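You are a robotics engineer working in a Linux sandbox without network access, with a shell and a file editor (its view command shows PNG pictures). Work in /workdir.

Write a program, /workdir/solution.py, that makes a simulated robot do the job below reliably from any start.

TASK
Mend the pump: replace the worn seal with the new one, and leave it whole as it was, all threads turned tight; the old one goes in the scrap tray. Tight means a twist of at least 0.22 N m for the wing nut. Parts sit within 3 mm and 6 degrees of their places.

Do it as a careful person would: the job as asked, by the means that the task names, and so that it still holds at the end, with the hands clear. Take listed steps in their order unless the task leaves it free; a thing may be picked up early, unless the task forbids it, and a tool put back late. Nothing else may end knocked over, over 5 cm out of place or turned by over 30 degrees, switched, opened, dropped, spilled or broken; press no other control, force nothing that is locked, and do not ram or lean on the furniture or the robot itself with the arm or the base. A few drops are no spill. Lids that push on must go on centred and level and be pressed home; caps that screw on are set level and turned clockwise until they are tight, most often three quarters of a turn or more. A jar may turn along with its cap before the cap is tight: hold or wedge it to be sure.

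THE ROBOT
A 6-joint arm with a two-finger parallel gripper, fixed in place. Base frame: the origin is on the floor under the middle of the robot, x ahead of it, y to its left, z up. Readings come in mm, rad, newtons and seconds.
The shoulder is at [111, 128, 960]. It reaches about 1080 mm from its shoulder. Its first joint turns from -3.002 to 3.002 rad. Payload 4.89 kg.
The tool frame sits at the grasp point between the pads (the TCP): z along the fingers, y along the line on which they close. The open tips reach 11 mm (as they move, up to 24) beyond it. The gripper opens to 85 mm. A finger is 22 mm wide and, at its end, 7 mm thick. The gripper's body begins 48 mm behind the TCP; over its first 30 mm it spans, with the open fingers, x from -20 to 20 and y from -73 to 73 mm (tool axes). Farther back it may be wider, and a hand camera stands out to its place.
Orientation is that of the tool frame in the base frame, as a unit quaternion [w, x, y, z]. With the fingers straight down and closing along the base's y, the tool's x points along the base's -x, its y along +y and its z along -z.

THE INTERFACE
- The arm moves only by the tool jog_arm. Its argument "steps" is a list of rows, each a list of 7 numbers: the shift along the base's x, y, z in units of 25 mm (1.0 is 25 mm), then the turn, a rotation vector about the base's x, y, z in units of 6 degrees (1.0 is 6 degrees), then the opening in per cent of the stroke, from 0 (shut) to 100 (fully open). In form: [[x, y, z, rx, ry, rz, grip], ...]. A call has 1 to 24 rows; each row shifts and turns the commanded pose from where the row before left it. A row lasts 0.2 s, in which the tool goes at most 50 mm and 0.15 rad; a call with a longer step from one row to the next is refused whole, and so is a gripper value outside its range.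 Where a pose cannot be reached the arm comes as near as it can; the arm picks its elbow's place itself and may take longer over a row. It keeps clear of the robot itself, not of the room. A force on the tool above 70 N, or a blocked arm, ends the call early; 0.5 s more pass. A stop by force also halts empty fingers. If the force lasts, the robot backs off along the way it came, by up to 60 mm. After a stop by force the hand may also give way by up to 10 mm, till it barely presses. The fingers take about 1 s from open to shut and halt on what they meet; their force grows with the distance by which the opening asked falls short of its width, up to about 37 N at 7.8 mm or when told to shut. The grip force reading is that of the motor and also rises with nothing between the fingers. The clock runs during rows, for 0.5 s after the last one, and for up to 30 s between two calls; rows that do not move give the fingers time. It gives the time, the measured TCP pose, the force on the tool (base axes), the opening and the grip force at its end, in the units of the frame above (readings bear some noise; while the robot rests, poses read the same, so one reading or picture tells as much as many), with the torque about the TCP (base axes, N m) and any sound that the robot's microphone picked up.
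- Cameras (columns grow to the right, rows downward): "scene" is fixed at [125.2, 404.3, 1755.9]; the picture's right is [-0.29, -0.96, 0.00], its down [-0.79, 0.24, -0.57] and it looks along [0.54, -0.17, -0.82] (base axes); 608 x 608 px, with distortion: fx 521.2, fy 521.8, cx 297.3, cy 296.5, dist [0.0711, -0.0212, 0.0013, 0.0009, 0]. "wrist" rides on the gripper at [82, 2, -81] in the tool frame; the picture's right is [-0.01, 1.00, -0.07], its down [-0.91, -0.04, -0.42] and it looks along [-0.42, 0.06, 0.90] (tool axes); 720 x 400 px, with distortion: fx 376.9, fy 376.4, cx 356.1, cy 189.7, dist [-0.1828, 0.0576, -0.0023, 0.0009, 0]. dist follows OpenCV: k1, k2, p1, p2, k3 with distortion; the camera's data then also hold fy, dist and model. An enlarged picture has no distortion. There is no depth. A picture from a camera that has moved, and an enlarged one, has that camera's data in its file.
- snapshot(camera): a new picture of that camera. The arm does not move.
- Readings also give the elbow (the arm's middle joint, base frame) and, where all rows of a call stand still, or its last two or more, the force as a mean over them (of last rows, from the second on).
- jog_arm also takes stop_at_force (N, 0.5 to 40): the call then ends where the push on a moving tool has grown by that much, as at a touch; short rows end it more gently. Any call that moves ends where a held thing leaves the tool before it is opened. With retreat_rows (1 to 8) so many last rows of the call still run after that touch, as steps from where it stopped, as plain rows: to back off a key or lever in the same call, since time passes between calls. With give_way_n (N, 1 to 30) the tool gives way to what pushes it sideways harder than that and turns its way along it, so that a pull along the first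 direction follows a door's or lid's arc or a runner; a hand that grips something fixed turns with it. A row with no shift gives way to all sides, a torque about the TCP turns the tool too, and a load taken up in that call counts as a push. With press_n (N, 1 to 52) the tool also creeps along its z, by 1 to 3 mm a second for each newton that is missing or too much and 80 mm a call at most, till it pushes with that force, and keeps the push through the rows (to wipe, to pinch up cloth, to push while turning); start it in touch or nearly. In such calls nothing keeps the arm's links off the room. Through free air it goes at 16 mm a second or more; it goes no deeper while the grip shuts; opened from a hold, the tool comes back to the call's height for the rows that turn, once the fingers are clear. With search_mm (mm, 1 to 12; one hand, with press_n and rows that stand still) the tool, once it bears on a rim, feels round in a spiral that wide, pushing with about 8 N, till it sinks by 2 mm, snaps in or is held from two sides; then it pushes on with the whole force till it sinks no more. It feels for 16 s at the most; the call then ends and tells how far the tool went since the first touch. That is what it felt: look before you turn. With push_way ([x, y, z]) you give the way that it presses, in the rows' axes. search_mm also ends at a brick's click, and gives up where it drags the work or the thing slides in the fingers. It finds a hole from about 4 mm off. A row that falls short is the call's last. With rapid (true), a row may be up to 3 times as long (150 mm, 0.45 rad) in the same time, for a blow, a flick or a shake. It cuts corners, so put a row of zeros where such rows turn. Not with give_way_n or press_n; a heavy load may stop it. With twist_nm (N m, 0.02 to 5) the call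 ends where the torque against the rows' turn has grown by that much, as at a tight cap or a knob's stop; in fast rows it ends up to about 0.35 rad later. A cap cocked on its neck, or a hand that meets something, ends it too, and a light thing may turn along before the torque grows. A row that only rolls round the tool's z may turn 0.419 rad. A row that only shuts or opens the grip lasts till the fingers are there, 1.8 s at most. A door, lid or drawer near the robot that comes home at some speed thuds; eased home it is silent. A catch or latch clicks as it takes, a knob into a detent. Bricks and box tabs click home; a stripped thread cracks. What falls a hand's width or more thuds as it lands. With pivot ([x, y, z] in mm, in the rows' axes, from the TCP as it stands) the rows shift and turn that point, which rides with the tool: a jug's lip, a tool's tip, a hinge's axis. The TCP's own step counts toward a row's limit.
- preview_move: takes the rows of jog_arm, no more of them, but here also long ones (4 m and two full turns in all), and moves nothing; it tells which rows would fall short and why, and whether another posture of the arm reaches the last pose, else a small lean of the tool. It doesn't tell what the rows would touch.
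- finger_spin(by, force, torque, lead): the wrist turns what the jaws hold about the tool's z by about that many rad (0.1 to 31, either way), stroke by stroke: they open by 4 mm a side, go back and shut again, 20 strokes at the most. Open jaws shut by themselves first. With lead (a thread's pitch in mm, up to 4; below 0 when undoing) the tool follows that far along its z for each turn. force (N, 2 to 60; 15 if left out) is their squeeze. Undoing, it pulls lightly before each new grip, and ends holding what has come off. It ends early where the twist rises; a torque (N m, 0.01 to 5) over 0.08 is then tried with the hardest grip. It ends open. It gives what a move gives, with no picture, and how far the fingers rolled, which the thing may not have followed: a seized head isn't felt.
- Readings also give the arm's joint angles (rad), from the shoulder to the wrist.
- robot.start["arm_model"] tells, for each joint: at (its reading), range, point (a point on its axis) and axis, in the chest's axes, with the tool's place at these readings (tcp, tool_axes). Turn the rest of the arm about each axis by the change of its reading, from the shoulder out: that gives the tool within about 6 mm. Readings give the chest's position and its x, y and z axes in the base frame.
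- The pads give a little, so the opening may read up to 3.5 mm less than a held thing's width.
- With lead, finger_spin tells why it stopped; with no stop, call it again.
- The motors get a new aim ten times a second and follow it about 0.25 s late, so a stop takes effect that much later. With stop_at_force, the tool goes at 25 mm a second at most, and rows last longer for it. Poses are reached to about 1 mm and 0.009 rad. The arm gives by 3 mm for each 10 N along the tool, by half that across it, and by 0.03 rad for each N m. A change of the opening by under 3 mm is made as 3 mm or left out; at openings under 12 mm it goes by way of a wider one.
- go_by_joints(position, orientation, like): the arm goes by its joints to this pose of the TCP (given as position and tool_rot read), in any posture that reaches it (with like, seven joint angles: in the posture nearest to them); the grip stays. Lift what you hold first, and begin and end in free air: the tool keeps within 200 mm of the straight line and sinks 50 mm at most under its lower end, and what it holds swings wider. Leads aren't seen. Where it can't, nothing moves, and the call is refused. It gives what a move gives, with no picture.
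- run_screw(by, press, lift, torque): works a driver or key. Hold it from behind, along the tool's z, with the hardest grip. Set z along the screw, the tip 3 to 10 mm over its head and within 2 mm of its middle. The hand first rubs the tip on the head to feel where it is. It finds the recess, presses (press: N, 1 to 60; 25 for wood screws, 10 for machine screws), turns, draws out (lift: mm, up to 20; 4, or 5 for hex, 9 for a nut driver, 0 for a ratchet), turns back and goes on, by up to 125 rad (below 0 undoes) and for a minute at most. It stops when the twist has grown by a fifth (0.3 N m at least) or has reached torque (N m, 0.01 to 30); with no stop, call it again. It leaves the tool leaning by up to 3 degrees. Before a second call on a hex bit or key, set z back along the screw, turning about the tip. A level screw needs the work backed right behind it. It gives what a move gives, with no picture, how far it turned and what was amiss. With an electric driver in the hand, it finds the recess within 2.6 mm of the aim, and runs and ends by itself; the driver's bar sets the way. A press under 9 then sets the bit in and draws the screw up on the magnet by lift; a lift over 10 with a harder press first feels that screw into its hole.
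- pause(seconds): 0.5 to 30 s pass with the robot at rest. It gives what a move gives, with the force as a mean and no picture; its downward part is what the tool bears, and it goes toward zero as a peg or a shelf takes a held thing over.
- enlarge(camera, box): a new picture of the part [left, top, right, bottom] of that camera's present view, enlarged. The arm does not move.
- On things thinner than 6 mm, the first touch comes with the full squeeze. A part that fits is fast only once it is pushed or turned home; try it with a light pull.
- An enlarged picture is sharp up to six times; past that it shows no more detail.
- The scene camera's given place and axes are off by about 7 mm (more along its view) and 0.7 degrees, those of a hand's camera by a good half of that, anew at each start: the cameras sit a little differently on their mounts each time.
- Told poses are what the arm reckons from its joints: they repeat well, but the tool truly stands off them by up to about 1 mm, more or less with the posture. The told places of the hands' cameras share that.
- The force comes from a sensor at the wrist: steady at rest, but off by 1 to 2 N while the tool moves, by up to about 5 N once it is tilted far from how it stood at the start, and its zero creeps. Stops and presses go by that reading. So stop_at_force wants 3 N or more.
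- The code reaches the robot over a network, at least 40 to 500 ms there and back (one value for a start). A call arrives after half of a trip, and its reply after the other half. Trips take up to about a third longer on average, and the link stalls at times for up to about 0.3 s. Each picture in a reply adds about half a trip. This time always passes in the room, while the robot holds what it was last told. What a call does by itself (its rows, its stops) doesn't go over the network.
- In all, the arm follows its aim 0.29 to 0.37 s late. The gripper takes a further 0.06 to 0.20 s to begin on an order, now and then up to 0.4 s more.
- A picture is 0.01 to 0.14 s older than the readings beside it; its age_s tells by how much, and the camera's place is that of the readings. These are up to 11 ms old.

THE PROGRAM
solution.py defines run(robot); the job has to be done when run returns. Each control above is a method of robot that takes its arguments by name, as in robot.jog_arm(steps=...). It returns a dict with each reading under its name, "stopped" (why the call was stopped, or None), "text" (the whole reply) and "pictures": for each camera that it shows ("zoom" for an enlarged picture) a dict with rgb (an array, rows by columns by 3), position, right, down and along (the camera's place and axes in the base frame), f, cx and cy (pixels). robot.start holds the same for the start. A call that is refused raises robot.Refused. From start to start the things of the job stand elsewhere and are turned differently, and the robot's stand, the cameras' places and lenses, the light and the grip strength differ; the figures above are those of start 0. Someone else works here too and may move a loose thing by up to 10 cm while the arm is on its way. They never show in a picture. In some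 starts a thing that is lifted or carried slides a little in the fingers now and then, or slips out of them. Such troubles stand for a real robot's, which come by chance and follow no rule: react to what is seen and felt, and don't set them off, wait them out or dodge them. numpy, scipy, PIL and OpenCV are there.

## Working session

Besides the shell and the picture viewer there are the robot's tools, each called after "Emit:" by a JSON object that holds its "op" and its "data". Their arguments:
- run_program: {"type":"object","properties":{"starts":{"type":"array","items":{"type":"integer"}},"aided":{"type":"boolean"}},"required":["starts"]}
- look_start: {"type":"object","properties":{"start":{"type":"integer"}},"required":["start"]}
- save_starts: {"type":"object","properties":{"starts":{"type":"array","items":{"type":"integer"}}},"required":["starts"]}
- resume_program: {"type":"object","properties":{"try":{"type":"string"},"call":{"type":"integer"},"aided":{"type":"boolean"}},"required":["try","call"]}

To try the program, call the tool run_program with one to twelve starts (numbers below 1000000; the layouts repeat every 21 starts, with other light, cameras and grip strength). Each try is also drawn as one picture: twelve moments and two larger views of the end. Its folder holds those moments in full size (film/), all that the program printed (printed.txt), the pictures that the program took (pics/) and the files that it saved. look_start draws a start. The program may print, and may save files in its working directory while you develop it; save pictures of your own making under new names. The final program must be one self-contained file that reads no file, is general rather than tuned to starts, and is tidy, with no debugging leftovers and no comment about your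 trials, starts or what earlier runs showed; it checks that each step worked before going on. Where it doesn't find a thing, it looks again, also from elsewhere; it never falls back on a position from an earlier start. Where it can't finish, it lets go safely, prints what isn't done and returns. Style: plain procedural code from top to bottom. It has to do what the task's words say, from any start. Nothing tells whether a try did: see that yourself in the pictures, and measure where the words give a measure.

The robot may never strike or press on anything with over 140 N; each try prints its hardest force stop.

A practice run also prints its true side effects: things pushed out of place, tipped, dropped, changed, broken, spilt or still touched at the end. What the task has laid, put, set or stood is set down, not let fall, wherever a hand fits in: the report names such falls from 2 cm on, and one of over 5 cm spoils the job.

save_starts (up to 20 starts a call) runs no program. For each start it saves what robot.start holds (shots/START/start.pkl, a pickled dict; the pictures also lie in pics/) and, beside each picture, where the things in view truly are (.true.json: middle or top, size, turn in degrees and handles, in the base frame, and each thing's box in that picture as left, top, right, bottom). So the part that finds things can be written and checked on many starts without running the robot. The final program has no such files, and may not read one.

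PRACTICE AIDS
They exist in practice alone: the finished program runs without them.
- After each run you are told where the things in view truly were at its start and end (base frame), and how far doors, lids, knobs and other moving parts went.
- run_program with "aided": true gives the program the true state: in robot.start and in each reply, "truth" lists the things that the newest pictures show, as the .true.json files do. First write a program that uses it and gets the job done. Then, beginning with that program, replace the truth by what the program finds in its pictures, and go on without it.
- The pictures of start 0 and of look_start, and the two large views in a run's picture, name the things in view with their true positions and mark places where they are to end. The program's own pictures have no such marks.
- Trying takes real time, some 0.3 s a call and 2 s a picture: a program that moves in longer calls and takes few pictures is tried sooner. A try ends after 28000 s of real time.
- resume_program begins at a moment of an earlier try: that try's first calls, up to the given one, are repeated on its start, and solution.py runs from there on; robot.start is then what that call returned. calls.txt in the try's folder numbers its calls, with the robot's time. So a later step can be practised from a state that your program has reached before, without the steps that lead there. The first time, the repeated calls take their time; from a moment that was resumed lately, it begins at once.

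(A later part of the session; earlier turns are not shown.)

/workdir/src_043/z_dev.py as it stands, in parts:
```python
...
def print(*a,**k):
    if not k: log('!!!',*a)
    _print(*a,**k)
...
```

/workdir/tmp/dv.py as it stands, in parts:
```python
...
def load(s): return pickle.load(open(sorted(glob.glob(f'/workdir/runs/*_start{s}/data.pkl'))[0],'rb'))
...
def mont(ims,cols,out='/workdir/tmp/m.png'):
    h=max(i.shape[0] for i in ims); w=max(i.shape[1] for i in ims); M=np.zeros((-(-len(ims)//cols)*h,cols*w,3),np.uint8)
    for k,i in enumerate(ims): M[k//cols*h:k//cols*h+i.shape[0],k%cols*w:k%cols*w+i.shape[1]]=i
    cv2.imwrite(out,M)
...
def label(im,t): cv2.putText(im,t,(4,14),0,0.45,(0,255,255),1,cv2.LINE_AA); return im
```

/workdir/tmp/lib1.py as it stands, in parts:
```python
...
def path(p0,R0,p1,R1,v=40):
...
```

View /workdir/tmp/m.png

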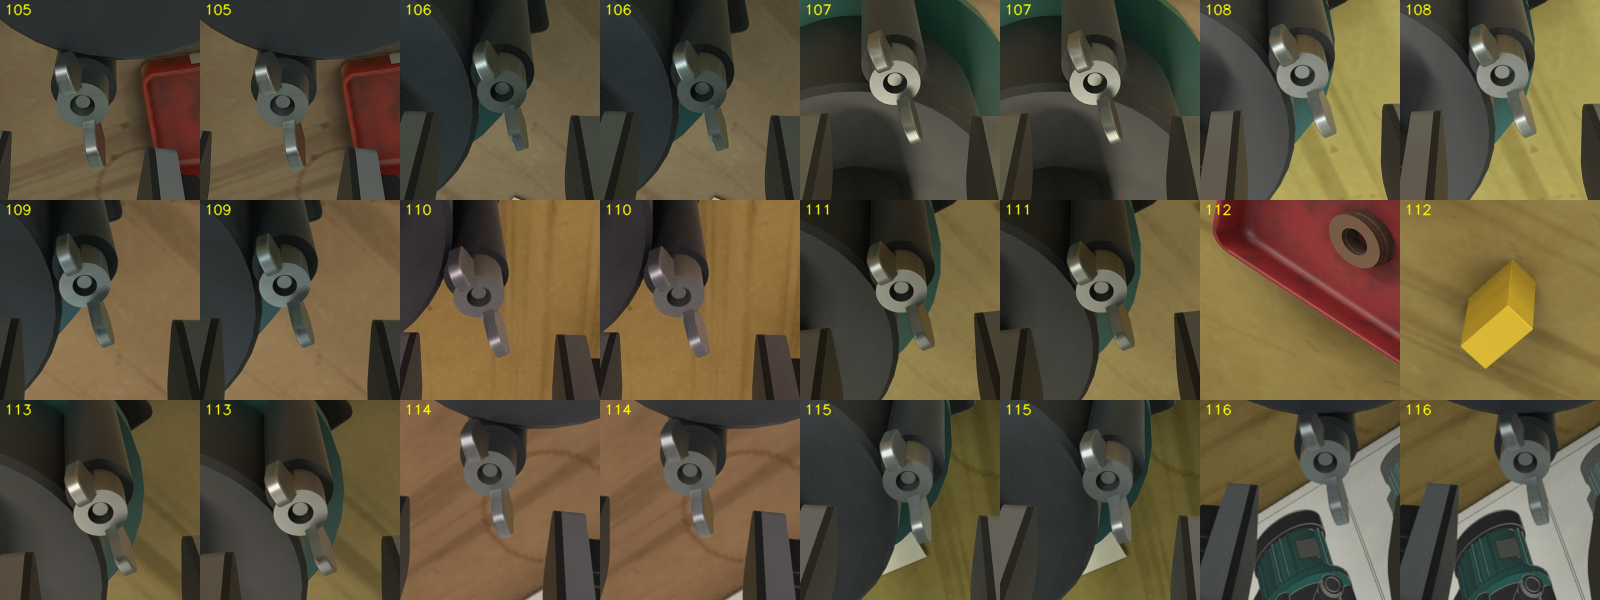

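View /workdir/runs/043_start112/film.png

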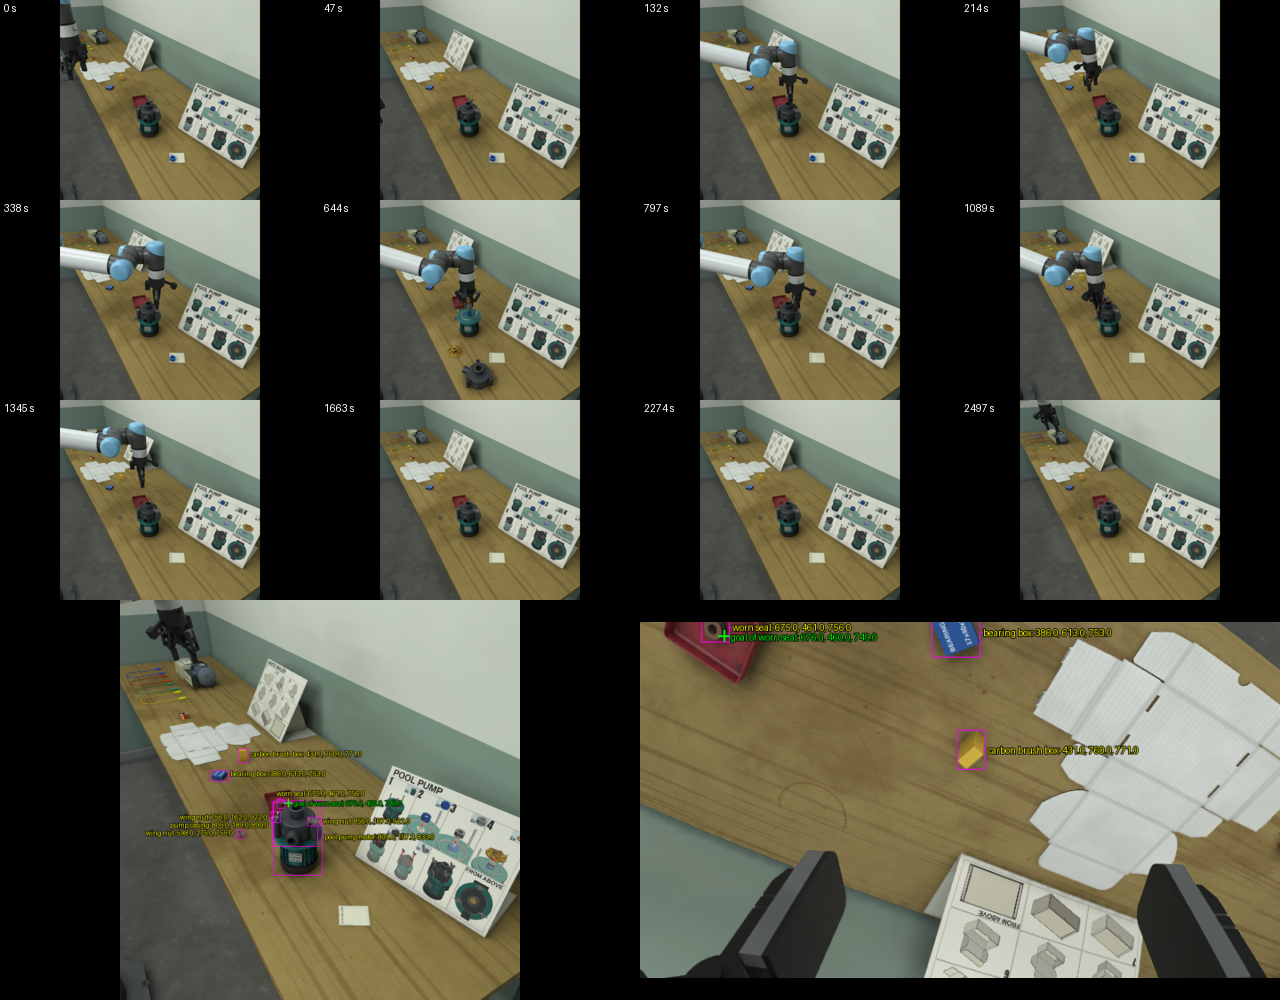

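```bash
cd /workdir && cat src/f_find.py | sed -n 130,215p; cat src/h_job.py
```

```text
    new_part("casing", "casing", CASING, 41.7, 62, 82, 83)
    new_part("impeller", "impeller", IMPELLER, 24.9, 11, 43, 21)
    new_part("spring", "spring", SPRING, 27.1, 2.5, 14, 14.3)
    new_part("worn seal", "seal", SEAL, 28.8, 2.5, 15, 14.3)
    new_part("new seal", "seal", SEAL, 28.8, 2.5, 15, 14.3)
    return True


def find_work():
    """Finds the pump, the scrap tray, the new seal and the bare table, looking from new places until all are found."""
    all_views = []
    for radius, shift in ((600, 0), (680, 0.18), (520, -0.18), (640, -0.3)):
        views = list(sweep(radius, shift))
        all_views += views
        if "pump" not in work and not any(measure_pump(rough) for rough in spot_pump(views)[:1]):
            continue
        bare = bare_table(all_views)
        work.update(bare=bare, bench=table_top(bare), tray=spot_tray(views))
        blue = spot_blue(views)
        if blue and work["tray"] is not None:
            seal = work["parts"]["new seal"]
            seal["pose"][:3], seal["place"] = blue[0] + (work["table"] + 2) * UP, "loose"
            return
    raise RuntimeError("the pump, the scrap tray or the new seal was not found")


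def look_round(place):
    """Yields wide views of a place, from above it and then from its sides."""
    for offset, roll in (((0, 0, 0), 0), ((0, -50, 0), -1.5), ((0, 50, 0), 1.5), ((90, 0, 0), 0), ((-50, 0, 0), 3)):
        position = np.append(place[:2], work["top"] + 70) + rolled(place[:3], -UP, 0) @ offset
        position -= unit((position - SHOULDER) * [1, 1, 0]) * max(apart(position, SHOULDER) - 860, 0)
        travel(position, at_roll(position, roll))
        yield snapshot()


def find_tray():
    """Finds the scrap tray afresh, until it is seen where it was expected."""
    for _ in range(3):
        expected = work["tray"]
        places = (spot_tray([view]) for view in look_round(expected))
        work["tray"] = next((place for place in places if place is not None), expected)
        if work["tray"] is not expected and apart(work["tray"], expected) < 15:
            return
    raise RuntimeError("the scrap tray was not found")


def note_pump(pose):
    """Takes this as the pump's pose; the parts on it go along."""
    on_pump = [(part, part["pose"] - seat_of(part)) for part in work["parts"].values() if part["place"] == "pump"]
    work["pump"] = pose
    for part, offset in on_pump:
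        part["pose"] = seat_of(part) + offset


def match_pump(view, reach, step):
    """The best match for the pump within reach mm: its support, its pose and whether the casing is on."""
    casing, trials = work["parts"]["casing"], []
    lift = casing["pose"][2] - seat_of(casing)[2] if casing["place"] == "pump" else 0
    for shape in {"pump": [WHOLE_PUMP], "lost": [WHOLE_PUMP, OPEN_PUMP]}.get(casing["place"], [OPEN_PUMP]):
        pose = search([view], shape, [raised(work["pump"], lift)], reach, step)
        pose = fit([view], shape, pose, [2, 2, 0, 0, 0, 0, 0], 1.5 * step)
        trials.append((support([view], shape, pose), raised(pose, -lift), shape is WHOLE_PUMP))
    return max(trials, key=lambda trial: trial[0])


def track_pump(reach):
    """Corrects the pump's pose from a new picture. False if the pump is not within reach mm of it."""
    views = [close_up(placed(work["pump"], 155 * UP), 85)]
    match, pose, closed = match_pump(views[0], reach, 0.8)
    if match < 0.38:
        return False
    if not held_part():
        nuts = [work["parts"][name] for name in NUTS]
        heights = [nut["pose"][2] - seat_of(nut)[2] if nut["place"] == "pump" else None for nut in nuts]
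        marks = stud_marks(heights) if closed else PIN_TOPS
        seen = best_yaw(views, marks, pose)
        if support(views, marks, seen) > max(support(views, marks, pose) - 0.05, 0.4):
            pose = seen
    note_pump(pose)
    return True


def check_pump():
    work["pump lost"] = not track_pump(5)
    if work["pump lost"]:
        raise RuntimeError("the pump is not where it was")


# ---------------------------------------------------------------- parts on the shaft

NUDGES = [np.zeros(3)] * 2 + [radius * heading(i * TURN / count) for radius, count in ((0.6, 4), (1.1, 6), (1.8, 8))
                              for i in range(count)]


def lift_off(part):
    """Draws a part straight up off the shaft or the studs."""
    look_at_pump()
    require_seen(part, find_on_pump(part))
    grasp(part, shaft_axes())
    rise(seat_of(part)[2] + entry_of(part) + 12 - part["pose"][2], pace=5)


def hold_over(part, goal):
    """Carries the part to above its goal on the pump, and checks both the grip and the pump there."""
    require_square(part)
    carry(part, raised(goal(part), entry_of(part) + 28))
    if not look_in_hand(part):
        raise RuntimeError(f"the {part['name']} cannot be made out in the fingers")
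    require_square(part)
    if part["shape"] is not CASING:
        check_pump()


def lower_over(part, goal, nudges, sink, force):
    """Lowers the held part over its shaft or stud, nudge by nudge. True once it sinks that far past the top."""
    entry = entry_of(part)
    touching = touches(*hand_for(part, raised(goal, entry + 3)), 5, force)
    for nudge in nudges:
        excess = held_pose(part)[2] - goal[2] - entry
        if not -entry - 4 < excess < 12:
            work["pump lost"] = True
            raise RuntimeError(f"the pump was not felt under the {part['name']} where it should be")
        if touching:
            if excess > 0.8:
                note_hold(part, raised(held_pose(part), -excess))
            rise(goal[2] + entry + 4 - held_pose(part)[2], pace=4)
            look_in_hand(part)
            require_square(part)
        aim, touching = goal + np.append(nudge, np.zeros(4)), True
        settle(*hand_for(part, raised(aim, entry + 2)))
        touches(*hand_for(part, raised(aim, -6)), 1.5, force)
        if -4 < held_pose(part)[2] - goal[2] < entry - sink:
            return True
    return False


def shaft_goal(part):
    """The part's seat; a ring is turned so that the fingers pass between the studs."""
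    seat = seat_of(part)
    if not part["shape"]["repeat"]:
        seat[5] = pose_from(UP, shaft_axes() @ part["hold"][1], 1)[5]
    return seat


def press_seal(seal):
    """Presses the seal home with the finger tips on either side of the shaft."""
    top, opening = seat_of(seal)[:3] + seal["height"] * UP, 16 * seal["pose"][6]
    settle(np.append(top[:2], seal["pose"][2] + seal["height"] + tip_depth(opening) + 8), shaft_axes(), 0.5)
    set_opening(opening)
    touches(top + (tip_depth(opening) - 3) * UP, shaft_axes(), 2, 6)
    for force in (25, 50, 50):
        jog([row()] * 10, press_n=force)
        gap = arm["position"][2] - tip_depth(opening) - top[2]
        if force == 50 and gap < 1:
            break
    rise(25, pace=5)
    if abs(gap) > 2:
        raise RuntimeError("the new seal does not go home")


def put_on_shaft(part):
    hold_over(part, shaft_goal)
    goal = shaft_goal(part)
    if not lower_over(part, goal, NUDGES, 1.2 if part["shape"] is SEAL else 4, 6):
        work["pump lost"] = True
        raise RuntimeError(f"the {part['name']} does not go on")
    if held_pose(part)[2] > goal[2] + 1.5:
        touches(*hand_for(part, raised(goal, -7)), 2.4, 21)
    release(part, "pump")
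    require_seen(part, find_on_pump(part))
    if part["shape"] is SEAL:
        press_seal(part)
    elif part["pose"][2] > goal[2] + 3:
        raise RuntimeError(f"the {part['name']} is not down on its seat")
    rise(40)
    look_at_pump()


# ---------------------------------------------------------------- the wing nuts

PITCH = 1.0
# The nuts are turned to this twist, safely above the 0.22 N m asked.
TIGHT = 0.36


def nut_grip(nut, roll):
    """The hand pose on a nut's hub at this roll of the wrist."""
    hub = nut["pose"][:3] + 6 * UP
    along = at_roll(hub + 26 * UP, 0)[:, 2]
    position = hub - (tip_depth(nut["width"]) + nut["tips"] - 6 + 6 * np.hypot(*along[:2])) * along
    return position, rolled(position, along, roll)


def note_rest():
    """Notes what the force sensor reads while the hand touches nothing."""
    arm["rest"] = arm["force"][2], arm["torque"][2]


def grip_hub(nut, roll):
    note_rest()
    move(*nut_grip(nut, roll), pace=10)
    set_opening(0)


def take_new_grip(nut, roll):
    """Lets the nut go, rolls the wrist above its wings and comes down round it again."""
    above = arm["aim"] + 25 * UP
    axes = at_roll(above, arm["roll"])
    jog([row(opening=open_width(nut))] + rows_between(arm["aim"], arm["aim_axes"], above, axes)
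        + roll_rows(roll - arm["roll"], axes[:, 2]))
    grip_hub(nut, roll)


def turn_nut(nut, roll, pace=0.41, **options):
    """Rolls the wrist to there, following the thread. False if the twist stopped it."""
    start = arm["roll"]
    free = jog(roll_rows(roll - start, arm["aim_axes"][:, 2], pace, PITCH * (start - roll) / TURN * UP), **options)
    nut["pose"][2] -= PITCH * (arm["roll"] - start) / (2 * ROLL_LIMIT)
    nut["pose"][5] = np.arctan2(arm["axes"][1, 0], arm["axes"][0, 0])
    require_seen(nut, arm["width"] > 0.7 * nut["width"])
    return free


def stroke(nut, roll, **options):
    """Turns the nut as far as that roll. The first half turn swings the hand round the stud and so shows its axis."""
    if abs(roll - arm["roll"]) > np.pi:
        start = arm["position"]
        if not turn_nut(nut, arm["roll"] + np.copysign(np.pi, roll), **options):
            return False
        nut["pose"][:2] += ((start + arm["position"]) / 2 - nut_grip(nut, 0)[0])[:2]
    return turn_nut(nut, roll, **options)


def comes_off():
    """A light pull tells a free nut from one that is on its thread."""
    start = arm["position"][2]
    jog([row((4 + GIVE * max(arm["force"][2] - arm["rest"][0], 0)) * UP), row(), row()])
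    return arm["force"][2] - arm["rest"][0] > -2.5 and arm["position"][2] - start > 1.5


def inspect_nut(nut):
    """Measures the pump afresh, then the nut on its stud from just above. Gives the roll in line with its wings."""
    look_at_pump()
    position, axes = nut_grip(nut, 0)
    wings = heading(nut["pose"][5]) @ axes
    roll = min(np.arctan2(wings[1], wings[0]) % np.pi, ROLL_LIMIT)
    arm["opening"] = open_width(nut)
    travel(position + 35 * UP, at_roll(position + 35 * UP, roll))
    require_seen(nut, find_on_pump(nut))
    return roll


def unscrew(nut):
    grip_hub(nut, inspect_nut(nut))
    for _ in range(12):
        stroke(nut, -ROLL_LIMIT)
        if nut["pose"][2] > seat_of(nut)[2] + 4.5 and comes_off():
            nut["hold"] = np.array([0, 0, tip_depth(nut["width"]) + nut["tips"]]), np.diag([1.0, -1, -1])
            nut["place"] = "hand"
            rise(12, pace=4)
            look_in_hand(nut, just_gripped=True)
            return
        take_new_grip(nut, ROLL_LIMIT)
    raise RuntimeError(f"the {nut['name']} does not come off")


def stud_goal(nut):
    """The nut's seat, with the wrist wound back for a full clockwise stroke."""
    seat = seat_of(nut)
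    return pose_from(seat[:3], at_roll(seat[:3] + 38 * UP, 0.04 - ROLL_LIMIT) @ nut["hold"][1], seat[6])


def start_thread(nut):
    """Sets the held nut on its stud and turns it under a light push until a pull shows that it has caught."""
    for nudge in NUDGES[1:6]:
        hold_over(nut, stud_goal)
        goal = stud_goal(nut)
        views = [close_up(goal[:3], 18)]
        stud = fit(views, BARE_STUD, search(views, BARE_STUD, [seat_of(nut)], 2, 0.4), [1, 1, 0, 0, 0, 0, 0], 0.7)
        if support(views, BARE_STUD, stud) > 0.5:
            goal[:2] = stud[:2]
        note_rest()
        lower_over(nut, goal, [nudge] * 2, 1, 4.5)
        jog(roll_rows(ROLL_LIMIT - arm["roll"], arm["aim_axes"][:, 2], 0.26), press_n=7)
        nut["pose"] = raised(goal, held_pose(nut)[2] - goal[2])
        if not comes_off():
            nut["place"] = "pump"
            return
        rise(10, pace=5)
    raise RuntimeError(f"the {nut['name']} does not catch its thread")


def tighten(nut):
    """Runs the nut down stroke by stroke; near its seat it goes step by step until the twist is enough."""
    for _ in range(12):
        take_new_grip(nut, -ROLL_LIMIT)
        seated = False
        if nut["pose"][2] > seat_of(nut)[2] + 2.5 * PITCH:
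            seated = not stroke(nut, ROLL_LIMIT, twist_nm=0.3)
        roll, twist = arm["roll"], 0
        while roll < ROLL_LIMIT - 0.05:
            roll = min(roll + (0.1 if seated or twist > 0.1 else 0.38), ROLL_LIMIT)
            turn_nut(nut, roll, 0.13)
            twist = arm["torque"][2] - arm["rest"][1]
            if twist > TIGHT:
                return twist
    raise RuntimeError(f"the {nut['name']} does not get tight")


def screw_on(nut):
    start_thread(nut)
    twist = tighten(nut)
    release(nut, "pump")
    rise(45)
    nut["pose"][:3] = seat_of(nut)[:3]
    inspect_nut(nut)
    if nut["pose"][2] > seat_of(nut)[2] + 3.5:
        raise RuntimeError(f"the {nut['name']} jams above its seat")
    print(f"The {nut['name']} is tight at {twist:.2f} N m.")


# ---------------------------------------------------------------- the job

def take(part):
    """Gets the part into the hand from wherever it is."""
    for _ in range(5):
        if part["place"] == "lost":
            find_again(part)
        if part["place"] == "pump":
            return unscrew(part) if part["shape"] is NUT else lift_off(part)
        if not lies(part) and grip_on_table(part):
            return pick_up(part)
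        if lies(part) and part["shape"] is CASING:
            turn_over(part)
        else:
            rearrange(part)
    raise RuntimeError(f"the {part['name']} does not get back on its foot")


def set_aside(name):
    part = work["parts"][name]
    take(part)
    park(part)
    if part["place"] == "lost":
        find_again(part)


def bring_near(name):
    """Moves a part that only a leaning hand can reach to where an upright hand can take it."""
    part = work["parts"][name]
    grip = part["place"] == "loose" and grip_on_table(part)
    if not grip or grip[1][2, 2] > -0.9999:
        set_aside(name)


def scrap(name):
    part = work["parts"][name]
    if part["place"] != "tray":
        take(part)
        find_tray()
        poses = [np.array([*work["tray"], 0, 0, yaw, part["pose"][6]]) for yaw in np.arange(0, TURN, TURN / 24)]
        set_down(part, min(poses, key=lambda pose: awkwardness(*hand_for(part, pose), part)))
    find_tray()
    part["pose"][:3] = work["tray"]
    require_seen(part, recognise(part, 32))
    part["place"] = "tray"


def mount(name):
    part = work["parts"][name]
    take(part)
    if part["shape"] is NUT:
        screw_on(part)
    else:
        put_on_shaft(part)


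STEPS = [("find the pump, the scrap tray and the new seal", find_work),
         ("bring the new seal within reach", bring_near, "new seal")]
STEPS += [(f"take off the {name}", set_aside, name) for name in (*NUTS, "casing", "impeller", "spring")]
STEPS += [("put the worn seal in the scrap tray", scrap, "worn seal")]
STEPS += [(f"fit the {name}", mount, name) for name in ("new seal", "spring", "impeller", "casing")]
STEPS += [(f"fit and tighten the {name}", mount, name) for name in reversed(NUTS)]
STEPS += [("make sure that the worn seal is still in the scrap tray", scrap, "worn seal")]


def clear_hand():
    """Sets down what the hand holds, lets go and goes up above everything."""
    part = held_part()
    if part:
        draw_back()
        rise(np.clip(work["top"] + 110 - arm["aim"][2], 0, 65), pace=5)
        park(part)
    elif arm["opening"] == 0:
        set_opening(min(arm["width"] + 17, FULL_OPENING))
    if arm["aim"][2] < work.get("top", 0) + 40:
        draw_back()
        rise(max(work["top"] + 45 - arm["aim"][2], 0), pace=20)


def let_go():
    """The last resort for a part that finds no proper place: it is lowered onto whatever is below."""
    part = held_part()
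    if part:
        touches(np.append(arm["aim"][:2], work["table"]), arm["aim_axes"], 5, 5)
        release(part, "lost")
    clear_hand()


def attempt(label, step, *arguments):
    """Tries a step a few times, each time afresh from where things then are. True once it has worked."""
    for again in range(10):
        try:
            if again:
                clear_hand()
            if work.get("pump lost"):
                find_pump_again()
            step(*arguments)
            return True
        except (RuntimeError, ValueError, arm["robot"].Refused) as trouble:
            print(f"While trying to {label}: {trouble}.")
        if arm["knocks"] > 1:
            break
    return False


def run(robot):
    work.clear()
    wake(robot)
    left = list(STEPS)
    while left and attempt(*left[0]):
        left.pop(0)
    work["pump lost"], arm["knocks"] = False, 0
    if not attempt("get the hand clear", clear_hand):
        attempt("let go", let_go)
    print("Not done: " + "; ".join(step[0] for step in left) + "." if left else "The pump is mended.")
```

```bash
cd /workdir && cat src/c_vision.py | sed -n 1,200p; ls runs/043_start112/pics | sed -n 400,420p; cat $(ls runs/043_start112/pics/*wrist.json | tail -1)
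```

```text
# ---------------------------------------------------------------- vision

def make_view(picture, position, axes, width):
    """A picture without distortion, its edge strengths and the hand's state when it was taken."""
    rgb, f, centre = np.asarray(picture["rgb"], np.uint8), picture["f"], np.array([picture["cx"], picture["cy"]])
    valid = np.ones(rgb.shape[:2], np.uint8)
    if picture.get("dist") is not None:
        lens = np.array([[f, 0, centre[0]], [0, picture.get("fy", f), centre[1]], [0, 0, 1]])
        centre = centre + [60, 30]
        ideal = np.array([[f, 0, centre[0]], [0, f, centre[1]], [0, 0, 1]])
        maps = cv2.initUndistortRectifyMap(lens, np.array(picture["dist"], float), None, ideal,
                                           (rgb.shape[1] + 120, rgb.shape[0] + 60), cv2.CV_32FC1)
        rgb = cv2.remap(rgb, *maps, cv2.INTER_LINEAR, borderMode=cv2.BORDER_REPLICATE)
        valid = cv2.remap(valid, *maps, cv2.INTER_NEAREST)
    tone = np.log(rgb.astype(np.float32) + 25)
    return {"rgb": rgb, "valid": valid, "tone": tone, "slopes": slopes(tone, 1.1), "f": f, "centre": centre,
            "eye": np.array(picture["position"], float),
            "axes": np.array([picture["right"], picture["down"], picture["along"]], float),
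            "hand": (position, axes, width)}


def slopes(tone, blur):
    smooth = cv2.GaussianBlur(tone, (0, 0), blur)
    return cv2.Scharr(smooth, -1, 1, 0, scale=1 / 32), cv2.Scharr(smooth, -1, 0, 1, scale=1 / 32)


def camera(view, bias=None):
    bias = arm["bias"] if bias is None else bias
    return view["eye"] + bias[:3] @ view["axes"], rot(bias[3:]) @ view["axes"]


def project(view, points, bias=None):
    eye, axes = camera(view, bias)
    local = (points - eye) @ axes.T
    return view["centre"] + view["f"] * local[..., :2] / np.maximum(local[..., 2:], 1)


def pixels_per_mm(view, point):
    return view["f"] / max((point - view["eye"]) @ view["axes"][2], 30)


def sample(image, pixels):
    pixels = np.clip(pixels, -1e4, 1e4).astype(np.float32)
    return cv2.remap(image, pixels[..., 0], pixels[..., 1], cv2.INTER_LINEAR)


def in_sight(view, points):
    """Which points are inside the picture and not behind the fingers."""
    position, axes, width = view["hand"]
    eye, local = (camera(view)[0] - position) @ axes, (points - position) @ axes
    pixels = np.clip(np.round(project(view, points)), -1, view["valid"].shape[::-1]).astype(int) + 1
    seen = np.pad(view["valid"], 1)[pixels[..., 1], pixels[..., 0]] > 0
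    for x in (-12, -6, 0, 6, 12):
        share = (eye[0] - x) / np.maximum(eye[0] - local[..., 0], 1e-3)
        crossing = eye + (local - eye) * share[..., None]
        outward, back = np.abs(crossing[..., 1]) - width / 2, tip_depth(width) + 1 - crossing[..., 2]
        seen &= ~((share < 1.03) & (back > 0) & (outward > -0.7) & (outward < 10 + 0.8 * back))
    return seen


def visible_edges(view, shape, pose):
    """The shape's edge samples that neither the hand nor the shape itself hides."""
    points = shape["edges"][:, :3]
    eye = (camera(view)[0] - pose[:3]) @ axes_of(pose) / pose[6]
    steps = points[:, None] + unit(eye - points)[:, None] * np.geomspace(1.5, 150, 40)[:, None]
    seen = in_sight(view, placed(pose, points))
    for x, y, inner, outer, low, high in shape["solids"]:
        radius = np.hypot(steps[..., 0] - x, steps[..., 1] - y)
        inside = (radius >= inner + 0.2 * (inner > 0)) & (radius < outer - 0.2)
        seen &= ~(inside & (steps[..., 2] > low) & (steps[..., 2] < high)).any(1)
    return shape["edges"][seen]


def edge_pixels(view, edges, pose, bias=None):
    """Where edge samples lie in the picture, and the edges' normals there."""
    pixels = project(view, placed(pose, edges[:, :3]), bias)
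    along = project(view, placed(pose, edges[:, :3] + 0.1 * edges[:, 3:]), bias) - pixels
    return pixels, unit(along[:, ::-1] * [1, -1] + 1e-9)


def nearest_edges(view, pixels, normals, reach):
    """Offset along each normal to the best edge within reach, and that edge's strength."""
    offsets = np.arange(-np.ceil(reach) - 0.5, np.ceil(reach) + 0.6, 0.5)
    spots = pixels[:, None] + normals[:, None] * offsets[:, None]
    across = sum(sample(slope, spots) * normals[:, None, i, None] for i, slope in enumerate(view["slopes"]))
    strength = np.sqrt((across ** 2).mean(2))
    before, middle, after = strength[:, :-2], strength[:, 1:-1], strength[:, 2:]
    merit = (middle > before) * (middle >= after) * middle / (middle + 0.04)
    best = np.arange(len(pixels)), (merit * np.exp(-(offsets[1:-1] / reach) ** 2)).argmax(1)
    bend = np.minimum(before[best] + after[best] - 2 * middle[best], -1e-9)
    fine = np.clip(0.25 * (before[best] - after[best]) / bend, -0.25, 0.25)
    return offsets[1:-1][best[1]] + fine, middle[best] * (merit[best] > 0)


def fit(views, shape, pose, doubt, slack, bias_doubt=np.zeros(6)):
    """Pulls the shape onto the pictures' edges from up to slack mm off.

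    doubt is how uncertain each number of the pose is (0 keeps it). With bias_doubt the error of the
    camera's mounting is solved for as well, and kept.
    """
    start, doubt = np.concatenate([pose, arm["bias"]]), np.concatenate([doubt, bias_doubt])
    state, free = start.copy(), np.flatnonzero(doubt)
    for step, share in enumerate((1, 1, 0.7, 0.5, 0.35, 0.25, 0.15, 0.1, 0, 0)):
        if step % 4 == 0:
            shown = [(view, visible_edges(view, shape, state[:7])) for view in views]
        normal, pull = np.eye(len(free)), (start - state)[free] / doubt[free]
        for view, edges in shown:
            if not len(edges):
                continue
            scale = pixels_per_mm(view, placed(state[:7], edges[:, :3].mean(0)))
            reach = max(slack * share * scale, 0.3 * scale, 2)
            pixels, normals = edge_pixels(view, edges, state[:7], state[7:])
            offset, strength = nearest_edges(view, pixels, normals, reach)
            weight = strength ** 2 / (strength ** 2 + 0.02 ** 2) / (1 + (4 * offset / reach) ** 2) / (reach / 2)
            columns = []
            for i in free:
                nudged = state + 1e-3 * doubt * (np.arange(13) == i)
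                moved = project(view, placed(nudged[:7], edges[:, :3]), nudged[7:]) - pixels
                columns.append(1e3 * (moved * normals).sum(1))
            weighted = np.array(columns) * weight
            normal += weighted @ np.transpose(columns)
            pull += weighted @ offset
        state[free] += np.linalg.solve(normal, pull) * doubt[free]
    arm["bias"] = state[7:]
    return state[:7]


def edge_hits(view, shape, pose, tolerance):
    """For the shape's visible edge samples: whether the picture has an edge that near, its pixel, and the normal."""
    edges = visible_edges(view, shape, pose)
    if not len(edges):
        return np.zeros(1, bool), np.zeros((1, 2)), np.ones((1, 2))
    reach = max(tolerance * pixels_per_mm(view, placed(pose, edges[:, :3].mean(0))), 1)
    pixels, normals = edge_pixels(view, edges, pose)
    offset, strength = nearest_edges(view, pixels, normals, 2 * reach)
    return (np.abs(offset) < reach) & (strength > 0.015), pixels + offset[:, None] * normals, normals


def support(views, shape, pose, tolerance=0.5):
    """The share of the shape's visible edges that the pictures really show."""
    hits = np.concatenate([edge_hits(view, shape, pose, tolerance)[0] for view in views])
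    return hits.sum() / max(len(hits), 0.3 * len(shape["edges"]))


def certainty(view, shape, pose):
    """A stricter support, which print and rims do not pass: edges must run the right way, in every direction."""
    hits, pixels, normals = edge_hits(view, shape, pose, 0.5)
    slope = np.stack([sample(image, pixels[None])[0] for image in view["slopes"]], -1)
    hits &= ((slope @ normals[..., None]) ** 2).sum((1, 2)) > 0.8 * (slope ** 2).sum((1, 2))
    weights = (heading(np.arange(4) * np.pi / 4)[:, :2] @ normals.T) ** 4
    shares = weights @ hits / np.maximum(weights.sum(1), 0.2 * len(hits))
    return shares.min() * min(1, len(hits) / (0.3 * len(shape["edges"])))


def edge_maps(view, shrink):
    """How much of an edge there is at each pixel of the shrunken picture, for eight directions."""
    small = cv2.resize(view["tone"], None, fx=shrink, fy=shrink, interpolation=cv2.INTER_AREA)
    along_x, along_y = slopes(small, 0.8)
    maps = np.array([np.sqrt(((np.cos(a) * along_x + np.sin(a) * along_y) ** 2).mean(2))
                     for a in np.arange(8, dtype=np.float32) * np.pi / 8])
    maps = np.maximum(maps - np.roll(maps, 4, 0), 0)
    return np.pad(maps / (maps + 0.04), ((0, 0), (1, 1), (1, 1)))


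def search(views, shape, guesses, reach, step, taken=()):
    """Slides each guessed pose level by up to reach mm, but not to places that are taken; gives the best match."""
    span = np.arange(-int(reach / step), int(reach / step) + 1) * step
    shifts = np.stack(np.meshgrid(span, span, [0.0], indexing="ij"), -1).reshape(-1, 3)
    scores = np.zeros((len(guesses), len(shifts)))
    for view in views:
        shrink = min(1.0, 1.2 / step / pixels_per_mm(view, placed(guesses[0], shape["edges"][:, :3].mean(0))))
        maps = edge_maps(view, shrink)
        for score, guess in zip(scores, guesses):
            edges = visible_edges(view, shape, guess)
            edges = edges[::1 + len(edges) // 120]
            normals = edge_pixels(view, edges, guess)[1]
            ways = np.round(np.arctan2(normals[:, 1], normals[:, 0]) * 8 / np.pi).astype(int) % 8
            for point, way in zip(placed(guess, edges[:, :3]), ways):
                column, row = ((project(view, point + shifts) + 0.5) * shrink + 1).astype(int).T
                score += maps[way, row.clip(0, maps.shape[1] - 1), column.clip(0, maps.shape[2] - 1)] / len(edges)
    for place in taken:
        scores[:, apart(np.mean(guesses, 0)[:3] + shifts, place) < 9] = -1
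    which, where = np.unravel_index(scores.argmax(), scores.shape)
    return guesses[which] + np.append(shifts[where], np.zeros(4))

1219_zoom.png
121_zoom.json
121_zoom.png
1220_zoom.json
1220_zoom.png
1221_zoom.json
1221_zoom.png
1223_wrist.json
1223_wrist.png
1224_zoom.json
1224_zoom.png
1225_zoom.json
1225_zoom.png
1226_zoom.json
1226_zoom.png
1227_zoom.json
1227_zoom.png
1229_wrist.json
1229_wrist.png
1230_zoom.json
1230_zoom.png
{"position": [653.3, 43.6, 1248.3], "right": [-0.056, 0.9956, -0.0756], "down": [0.8114, 0.0895, 0.5774], "along": [0.5817, -0.029, -0.8129], "f": 422.7, "cx": 364.7, "cy": 206.5, "fy": 423.3, "dist": [-0.1371, 0.018, -0.0008, 0.0003, 0], "model": "radial", "age_s": 0.036}
```

```bash
cd /workdir && cat > tmp/t50.py <<'E'
exec(open('/workdir/tmp/dv.py').read())
d='/workdir/runs/043_start112'
P=sorted(glob.glob(f'{d}/pics/*.png'),key=lambda f:(int(os.path.basename(f).split('_')[0]),f))
X=np.array([598,275,755.])
for f in P:
    j=json.load(open(f[:-4]+'.json'))
    r=X-np.array(j['position']); z=r@j['along']
    u=j['cx']+j['f']*(r@j['right'])/z; v=j['cy']+j['f']*(r@j['down'])/z
    h,w=cv2.imread(f).shape[:2]
    if 0<u<w and 0<v<h: print(os.path.basename(f),round(u),round(v),(w,h),round(j['f']/z,2),np.round(j['position']))
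E
python3 tmp/t50.py | head -90
```

```text
000_scene.png 196 352 (608, 608) 0.48 [1014. -599. 1512.]
000_wrist.png 606 89 (720, 400) 0.92 [ 481.   49. 1235.]
010_wrist.png 422 8 (720, 400) 0.94 [ 528.  216. 1249.]
021_zoom.png 368 276 (720, 399) 0.92 [ 846.  151. 1091.]
024_zoom.png 611 135 (720, 399) 1.2 [ 766.  133. 1086.]
032_zoom.png 182 192 (720, 399) 1.03 [ 848.  221. 1080.]
053_zoom.png 366 278 (720, 399) 0.92 [ 850.  153. 1089.]
056_zoom.png 615 135 (720, 399) 1.21 [ 769.  133. 1085.]
064_zoom.png 180 194 (720, 399) 1.03 [ 851.  222. 1080.]
076_zoom.png 625 232 (720, 399) 1.32 [ 806.  115. 1100.]
121_zoom.png 294 260 (720, 399) 2.25 [ 879.  252. 1038.]
134_zoom.png 625 229 (720, 399) 1.32 [ 806.  115. 1100.]
171_zoom.png 134 191 (720, 399) 2.32 [ 833.  155. 1039.]
183_zoom.png 623 230 (720, 399) 1.31 [ 807.  116. 1101.]
220_zoom.png 183 347 (720, 399) 2.06 [ 933.  160. 1039.]
233_zoom.png 624 229 (720, 399) 1.32 [ 806.  116. 1100.]
234_zoom.png 575 188 (720, 399) 1.07 [ 806.  116. 1100.]
238_zoom.png 627 235 (720, 399) 1.32 [ 806.  116. 1018.]
243_zoom.png 626 238 (720, 399) 1.32 [ 805.  116. 1019.]
256_zoom.png 624 230 (720, 399) 1.32 [ 805.  116. 1100.]
260_zoom.png 713 215 (720, 399) 1.74 [ 806.  116. 1001.]
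265_zoom.png 700 226 (720, 399) 1.67 [ 806.  116. 1002.]
278_zoom.png 624 233 (720, 399) 1.32 [ 806.  116. 1101.]
300_zoom.png 624 231 (720, 399) 1.32 [ 806.  116. 1100.]
340_zoom.png 611 222 (720, 399) 1.24 [ 805.  114. 1040.]
359_zoom.png 624 232 (720, 399) 1.32 [ 806.  116. 1101.]
375_zoom.png 608 219 (720, 399) 1.24 [ 807.  115. 1039.]
385_zoom.png 623 230 (720, 399) 1.32 [ 806.  117. 1101.]
402_zoom.png 663 182 (720, 399) 1.46 [ 805.  115. 1047.]
403_zoom.png 607 217 (720, 399) 1.22 [ 805.  115. 1048.]
410_zoom.png 652 246 (720, 399) 1.42 [ 805.  115. 1001.]
413_zoom.png 623 230 (720, 399) 1.31 [ 806.  116. 1100.]
429_zoom.png 575 182 (720, 399) 1.05 [ 806.  117. 1107.]
435_zoom.png 632 234 (720, 399) 1.32 [ 806.  117. 1018.]
438_zoom.png 624 230 (720, 399) 1.32 [ 806.  116. 1100.]
454_zoom.png 215 329 (720, 399) 2.0 [ 931.  156. 1052.]
455_zoom.png 326 335 (720, 399) 1.04 [ 931.  156. 1052.]
534_zoom.png 626 229 (720, 399) 1.32 [ 805.  116. 1102.]
555_zoom.png 158 182 (720, 399) 2.26 [ 831.  151. 1052.]
556_zoom.png 331 273 (720, 399) 1.0 [ 831.  151. 1052.]
637_zoom.png 625 232 (720, 399) 1.32 [ 806.  116. 1101.]
656_wrist.png 524 148 (720, 400) 1.23 [ 712.  156. 1086.]
663_wrist.png 271 106 (720, 400) 1.23 [ 658.  405. 1086.]
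669_wrist.png 414 73 (720, 400) 1.32 [ 532.  247. 1086.]
675_wrist.png 355 236 (720, 400) 1.06 [ 818.  320. 1086.]
724_zoom.png 622 228 (720, 399) 1.31 [ 807.  117. 1100.]
732_wrist.png 525 148 (720, 400) 1.23 [ 712.  155. 1086.]
738_wrist.png 270 106 (720, 400) 1.23 [ 659.  405. 1086.]
744_wrist.png 414 73 (720, 400) 1.32 [ 533.  246. 1086.]
751_wrist.png 355 237 (720, 400) 1.06 [ 818.  320. 1085.]
798_zoom.png 623 230 (720, 399) 1.32 [ 806.  116. 1100.]
806_wrist.png 522 148 (720, 400) 1.23 [ 711.  155. 1085.]
812_wrist.png 271 107 (720, 400) 1.23 [ 658.  404. 1085.]
818_wrist.png 416 74 (720, 400) 1.32 [ 532.  246. 1085.]
825_wrist.png 353 238 (720, 400) 1.06 [ 818.  319. 1086.]
873_zoom.png 623 229 (720, 399) 1.32 [ 806.  117. 1101.]
881_wrist.png 524 148 (720, 400) 1.23 [ 712.  156. 1086.]
887_wrist.png 270 108 (720, 400) 1.23 [ 659.  405. 1086.]
893_wrist.png 415 73 (720, 400) 1.32 [ 532.  246. 1085.]
899_wrist.png 353 238 (720, 400) 1.06 [ 818.  320. 1086.]
947_zoom.png 623 230 (720, 399) 1.32 [ 806.  117. 1101.]
956_wrist.png 523 148 (720, 400) 1.23 [ 711.  155. 1085.]
962_wrist.png 271 106 (720, 400) 1.24 [ 659.  404. 1085.]
968_wrist.png 415 74 (720, 400) 1.32 [ 532.  246. 1085.]
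974_wrist.png 353 238 (720, 400) 1.06 [ 818.  319. 1085.]
1022_zoom.png 622 232 (720, 399) 1.31 [ 806.  116. 1100.]
1030_wrist.png 524 146 (720, 400) 1.23 [ 713.  156. 1085.]
1036_wrist.png 269 108 (720, 400) 1.23 [ 659.  405. 1086.]
1043_wrist.png 414 74 (720, 400) 1.32 [ 533.  247. 1086.]
1049_wrist.png 354 237 (720, 400) 1.06 [ 818.  320. 1085.]
1097_zoom.png 623 227 (720, 399) 1.31 [ 806.  117. 1100.]
1105_wrist.png 524 149 (720, 400) 1.23 [ 712.  156. 1085.]
1111_wrist.png 268 107 (720, 400) 1.23 [ 659.  405. 1086.]
1117_wrist.png 415 74 (720, 400) 1.32 [ 532.  247. 1086.]
1123_wrist.png 354 238 (720, 400) 1.06 [ 818.  320. 1086.]
1171_zoom.png 622 230 (720, 399) 1.31 [ 806.  117. 1100.]
1179_wrist.png 524 148 (720, 400) 1.23 [ 712.  156. 1086.]
1185_wrist.png 271 108 (720, 400) 1.23 [ 659.  405. 1086.]
1191_wrist.png 415 73 (720, 400) 1.32 [ 532.  247. 1085.]
1197_wrist.png 352 237 (720, 400) 1.06 [ 818.  321. 1086.]
1245_zoom.png 621 230 (720, 399) 1.31 [ 807.  117. 1100.]
1253_wrist.png 524 147 (720, 400) 1.24 [ 712.  155. 1084.]
1259_wrist.png 267 109 (720, 400) 1.24 [ 659.  404. 1085.]
1266_wrist.png 414 72 (720, 400) 1.32 [ 532.  246. 1084.]
1272_wrist.png 354 238 (720, 400) 1.06 [ 818.  320. 1085.]
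```

```bash
cd /workdir && cat > tmp/t51.py <<'E'
exec(open('/workdir/tmp/dv.py').read())
d='/workdir/runs/043_start112'
P=sorted(glob.glob(f'{d}/pics/*.png'),key=lambda f:(int(os.path.basename(f).split('_')[0]),f))
ims=[]
for f in P:
    n=int(os.path.basename(f).split('_')[0])
    if 640<=n<=686:
        im=cv2.imread(f); ims.append(label(cv2.resize(im,(360,200),interpolation=cv2.INTER_AREA),os.path.basename(f)))
mont(ims,5)
E
python3 tmp/t51.py; sed -n 625,660p runs/043_start112/calls.txt | cut -c1-160
```

```text
625 1204.2 s enlarge
626 1206.4 s enlarge
627 1208.7 s enlarge
628 1213.2 s jog_arm
629 1213.5 s snapshot
630 1214.2 s enlarge
631 1216.6 s enlarge
632 1219.1 s enlarge
633 1221.5 s enlarge
634 1226.0 s jog_arm
635 1226.2 s snapshot
636 1227.0 s enlarge
637 1229.5 s enlarge
638 1231.9 s enlarge
639 1234.4 s enlarge
640 1239.1 s jog_arm
641 1239.3 s snapshot
642 1240.0 s enlarge
643 1242.5 s enlarge
644 1244.9 s enlarge
645 1247.4 s enlarge
646 1251.9 s jog_arm
647 1252.2 s snapshot
648 1252.8 s enlarge
649 1255.2 s enlarge
650 1257.7 s enlarge
651 1260.1 s enlarge
652 1264.8 s jog_arm
653 1265.0 s snapshot
654 1265.8 s enlarge
655 1268.5 s enlarge
656 1270.9 s enlarge
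657 1273.4 s enlarge
658 1279.8 s jog_arm
659 1280.2 s snapshot
660 1280.6 s enlarge
```

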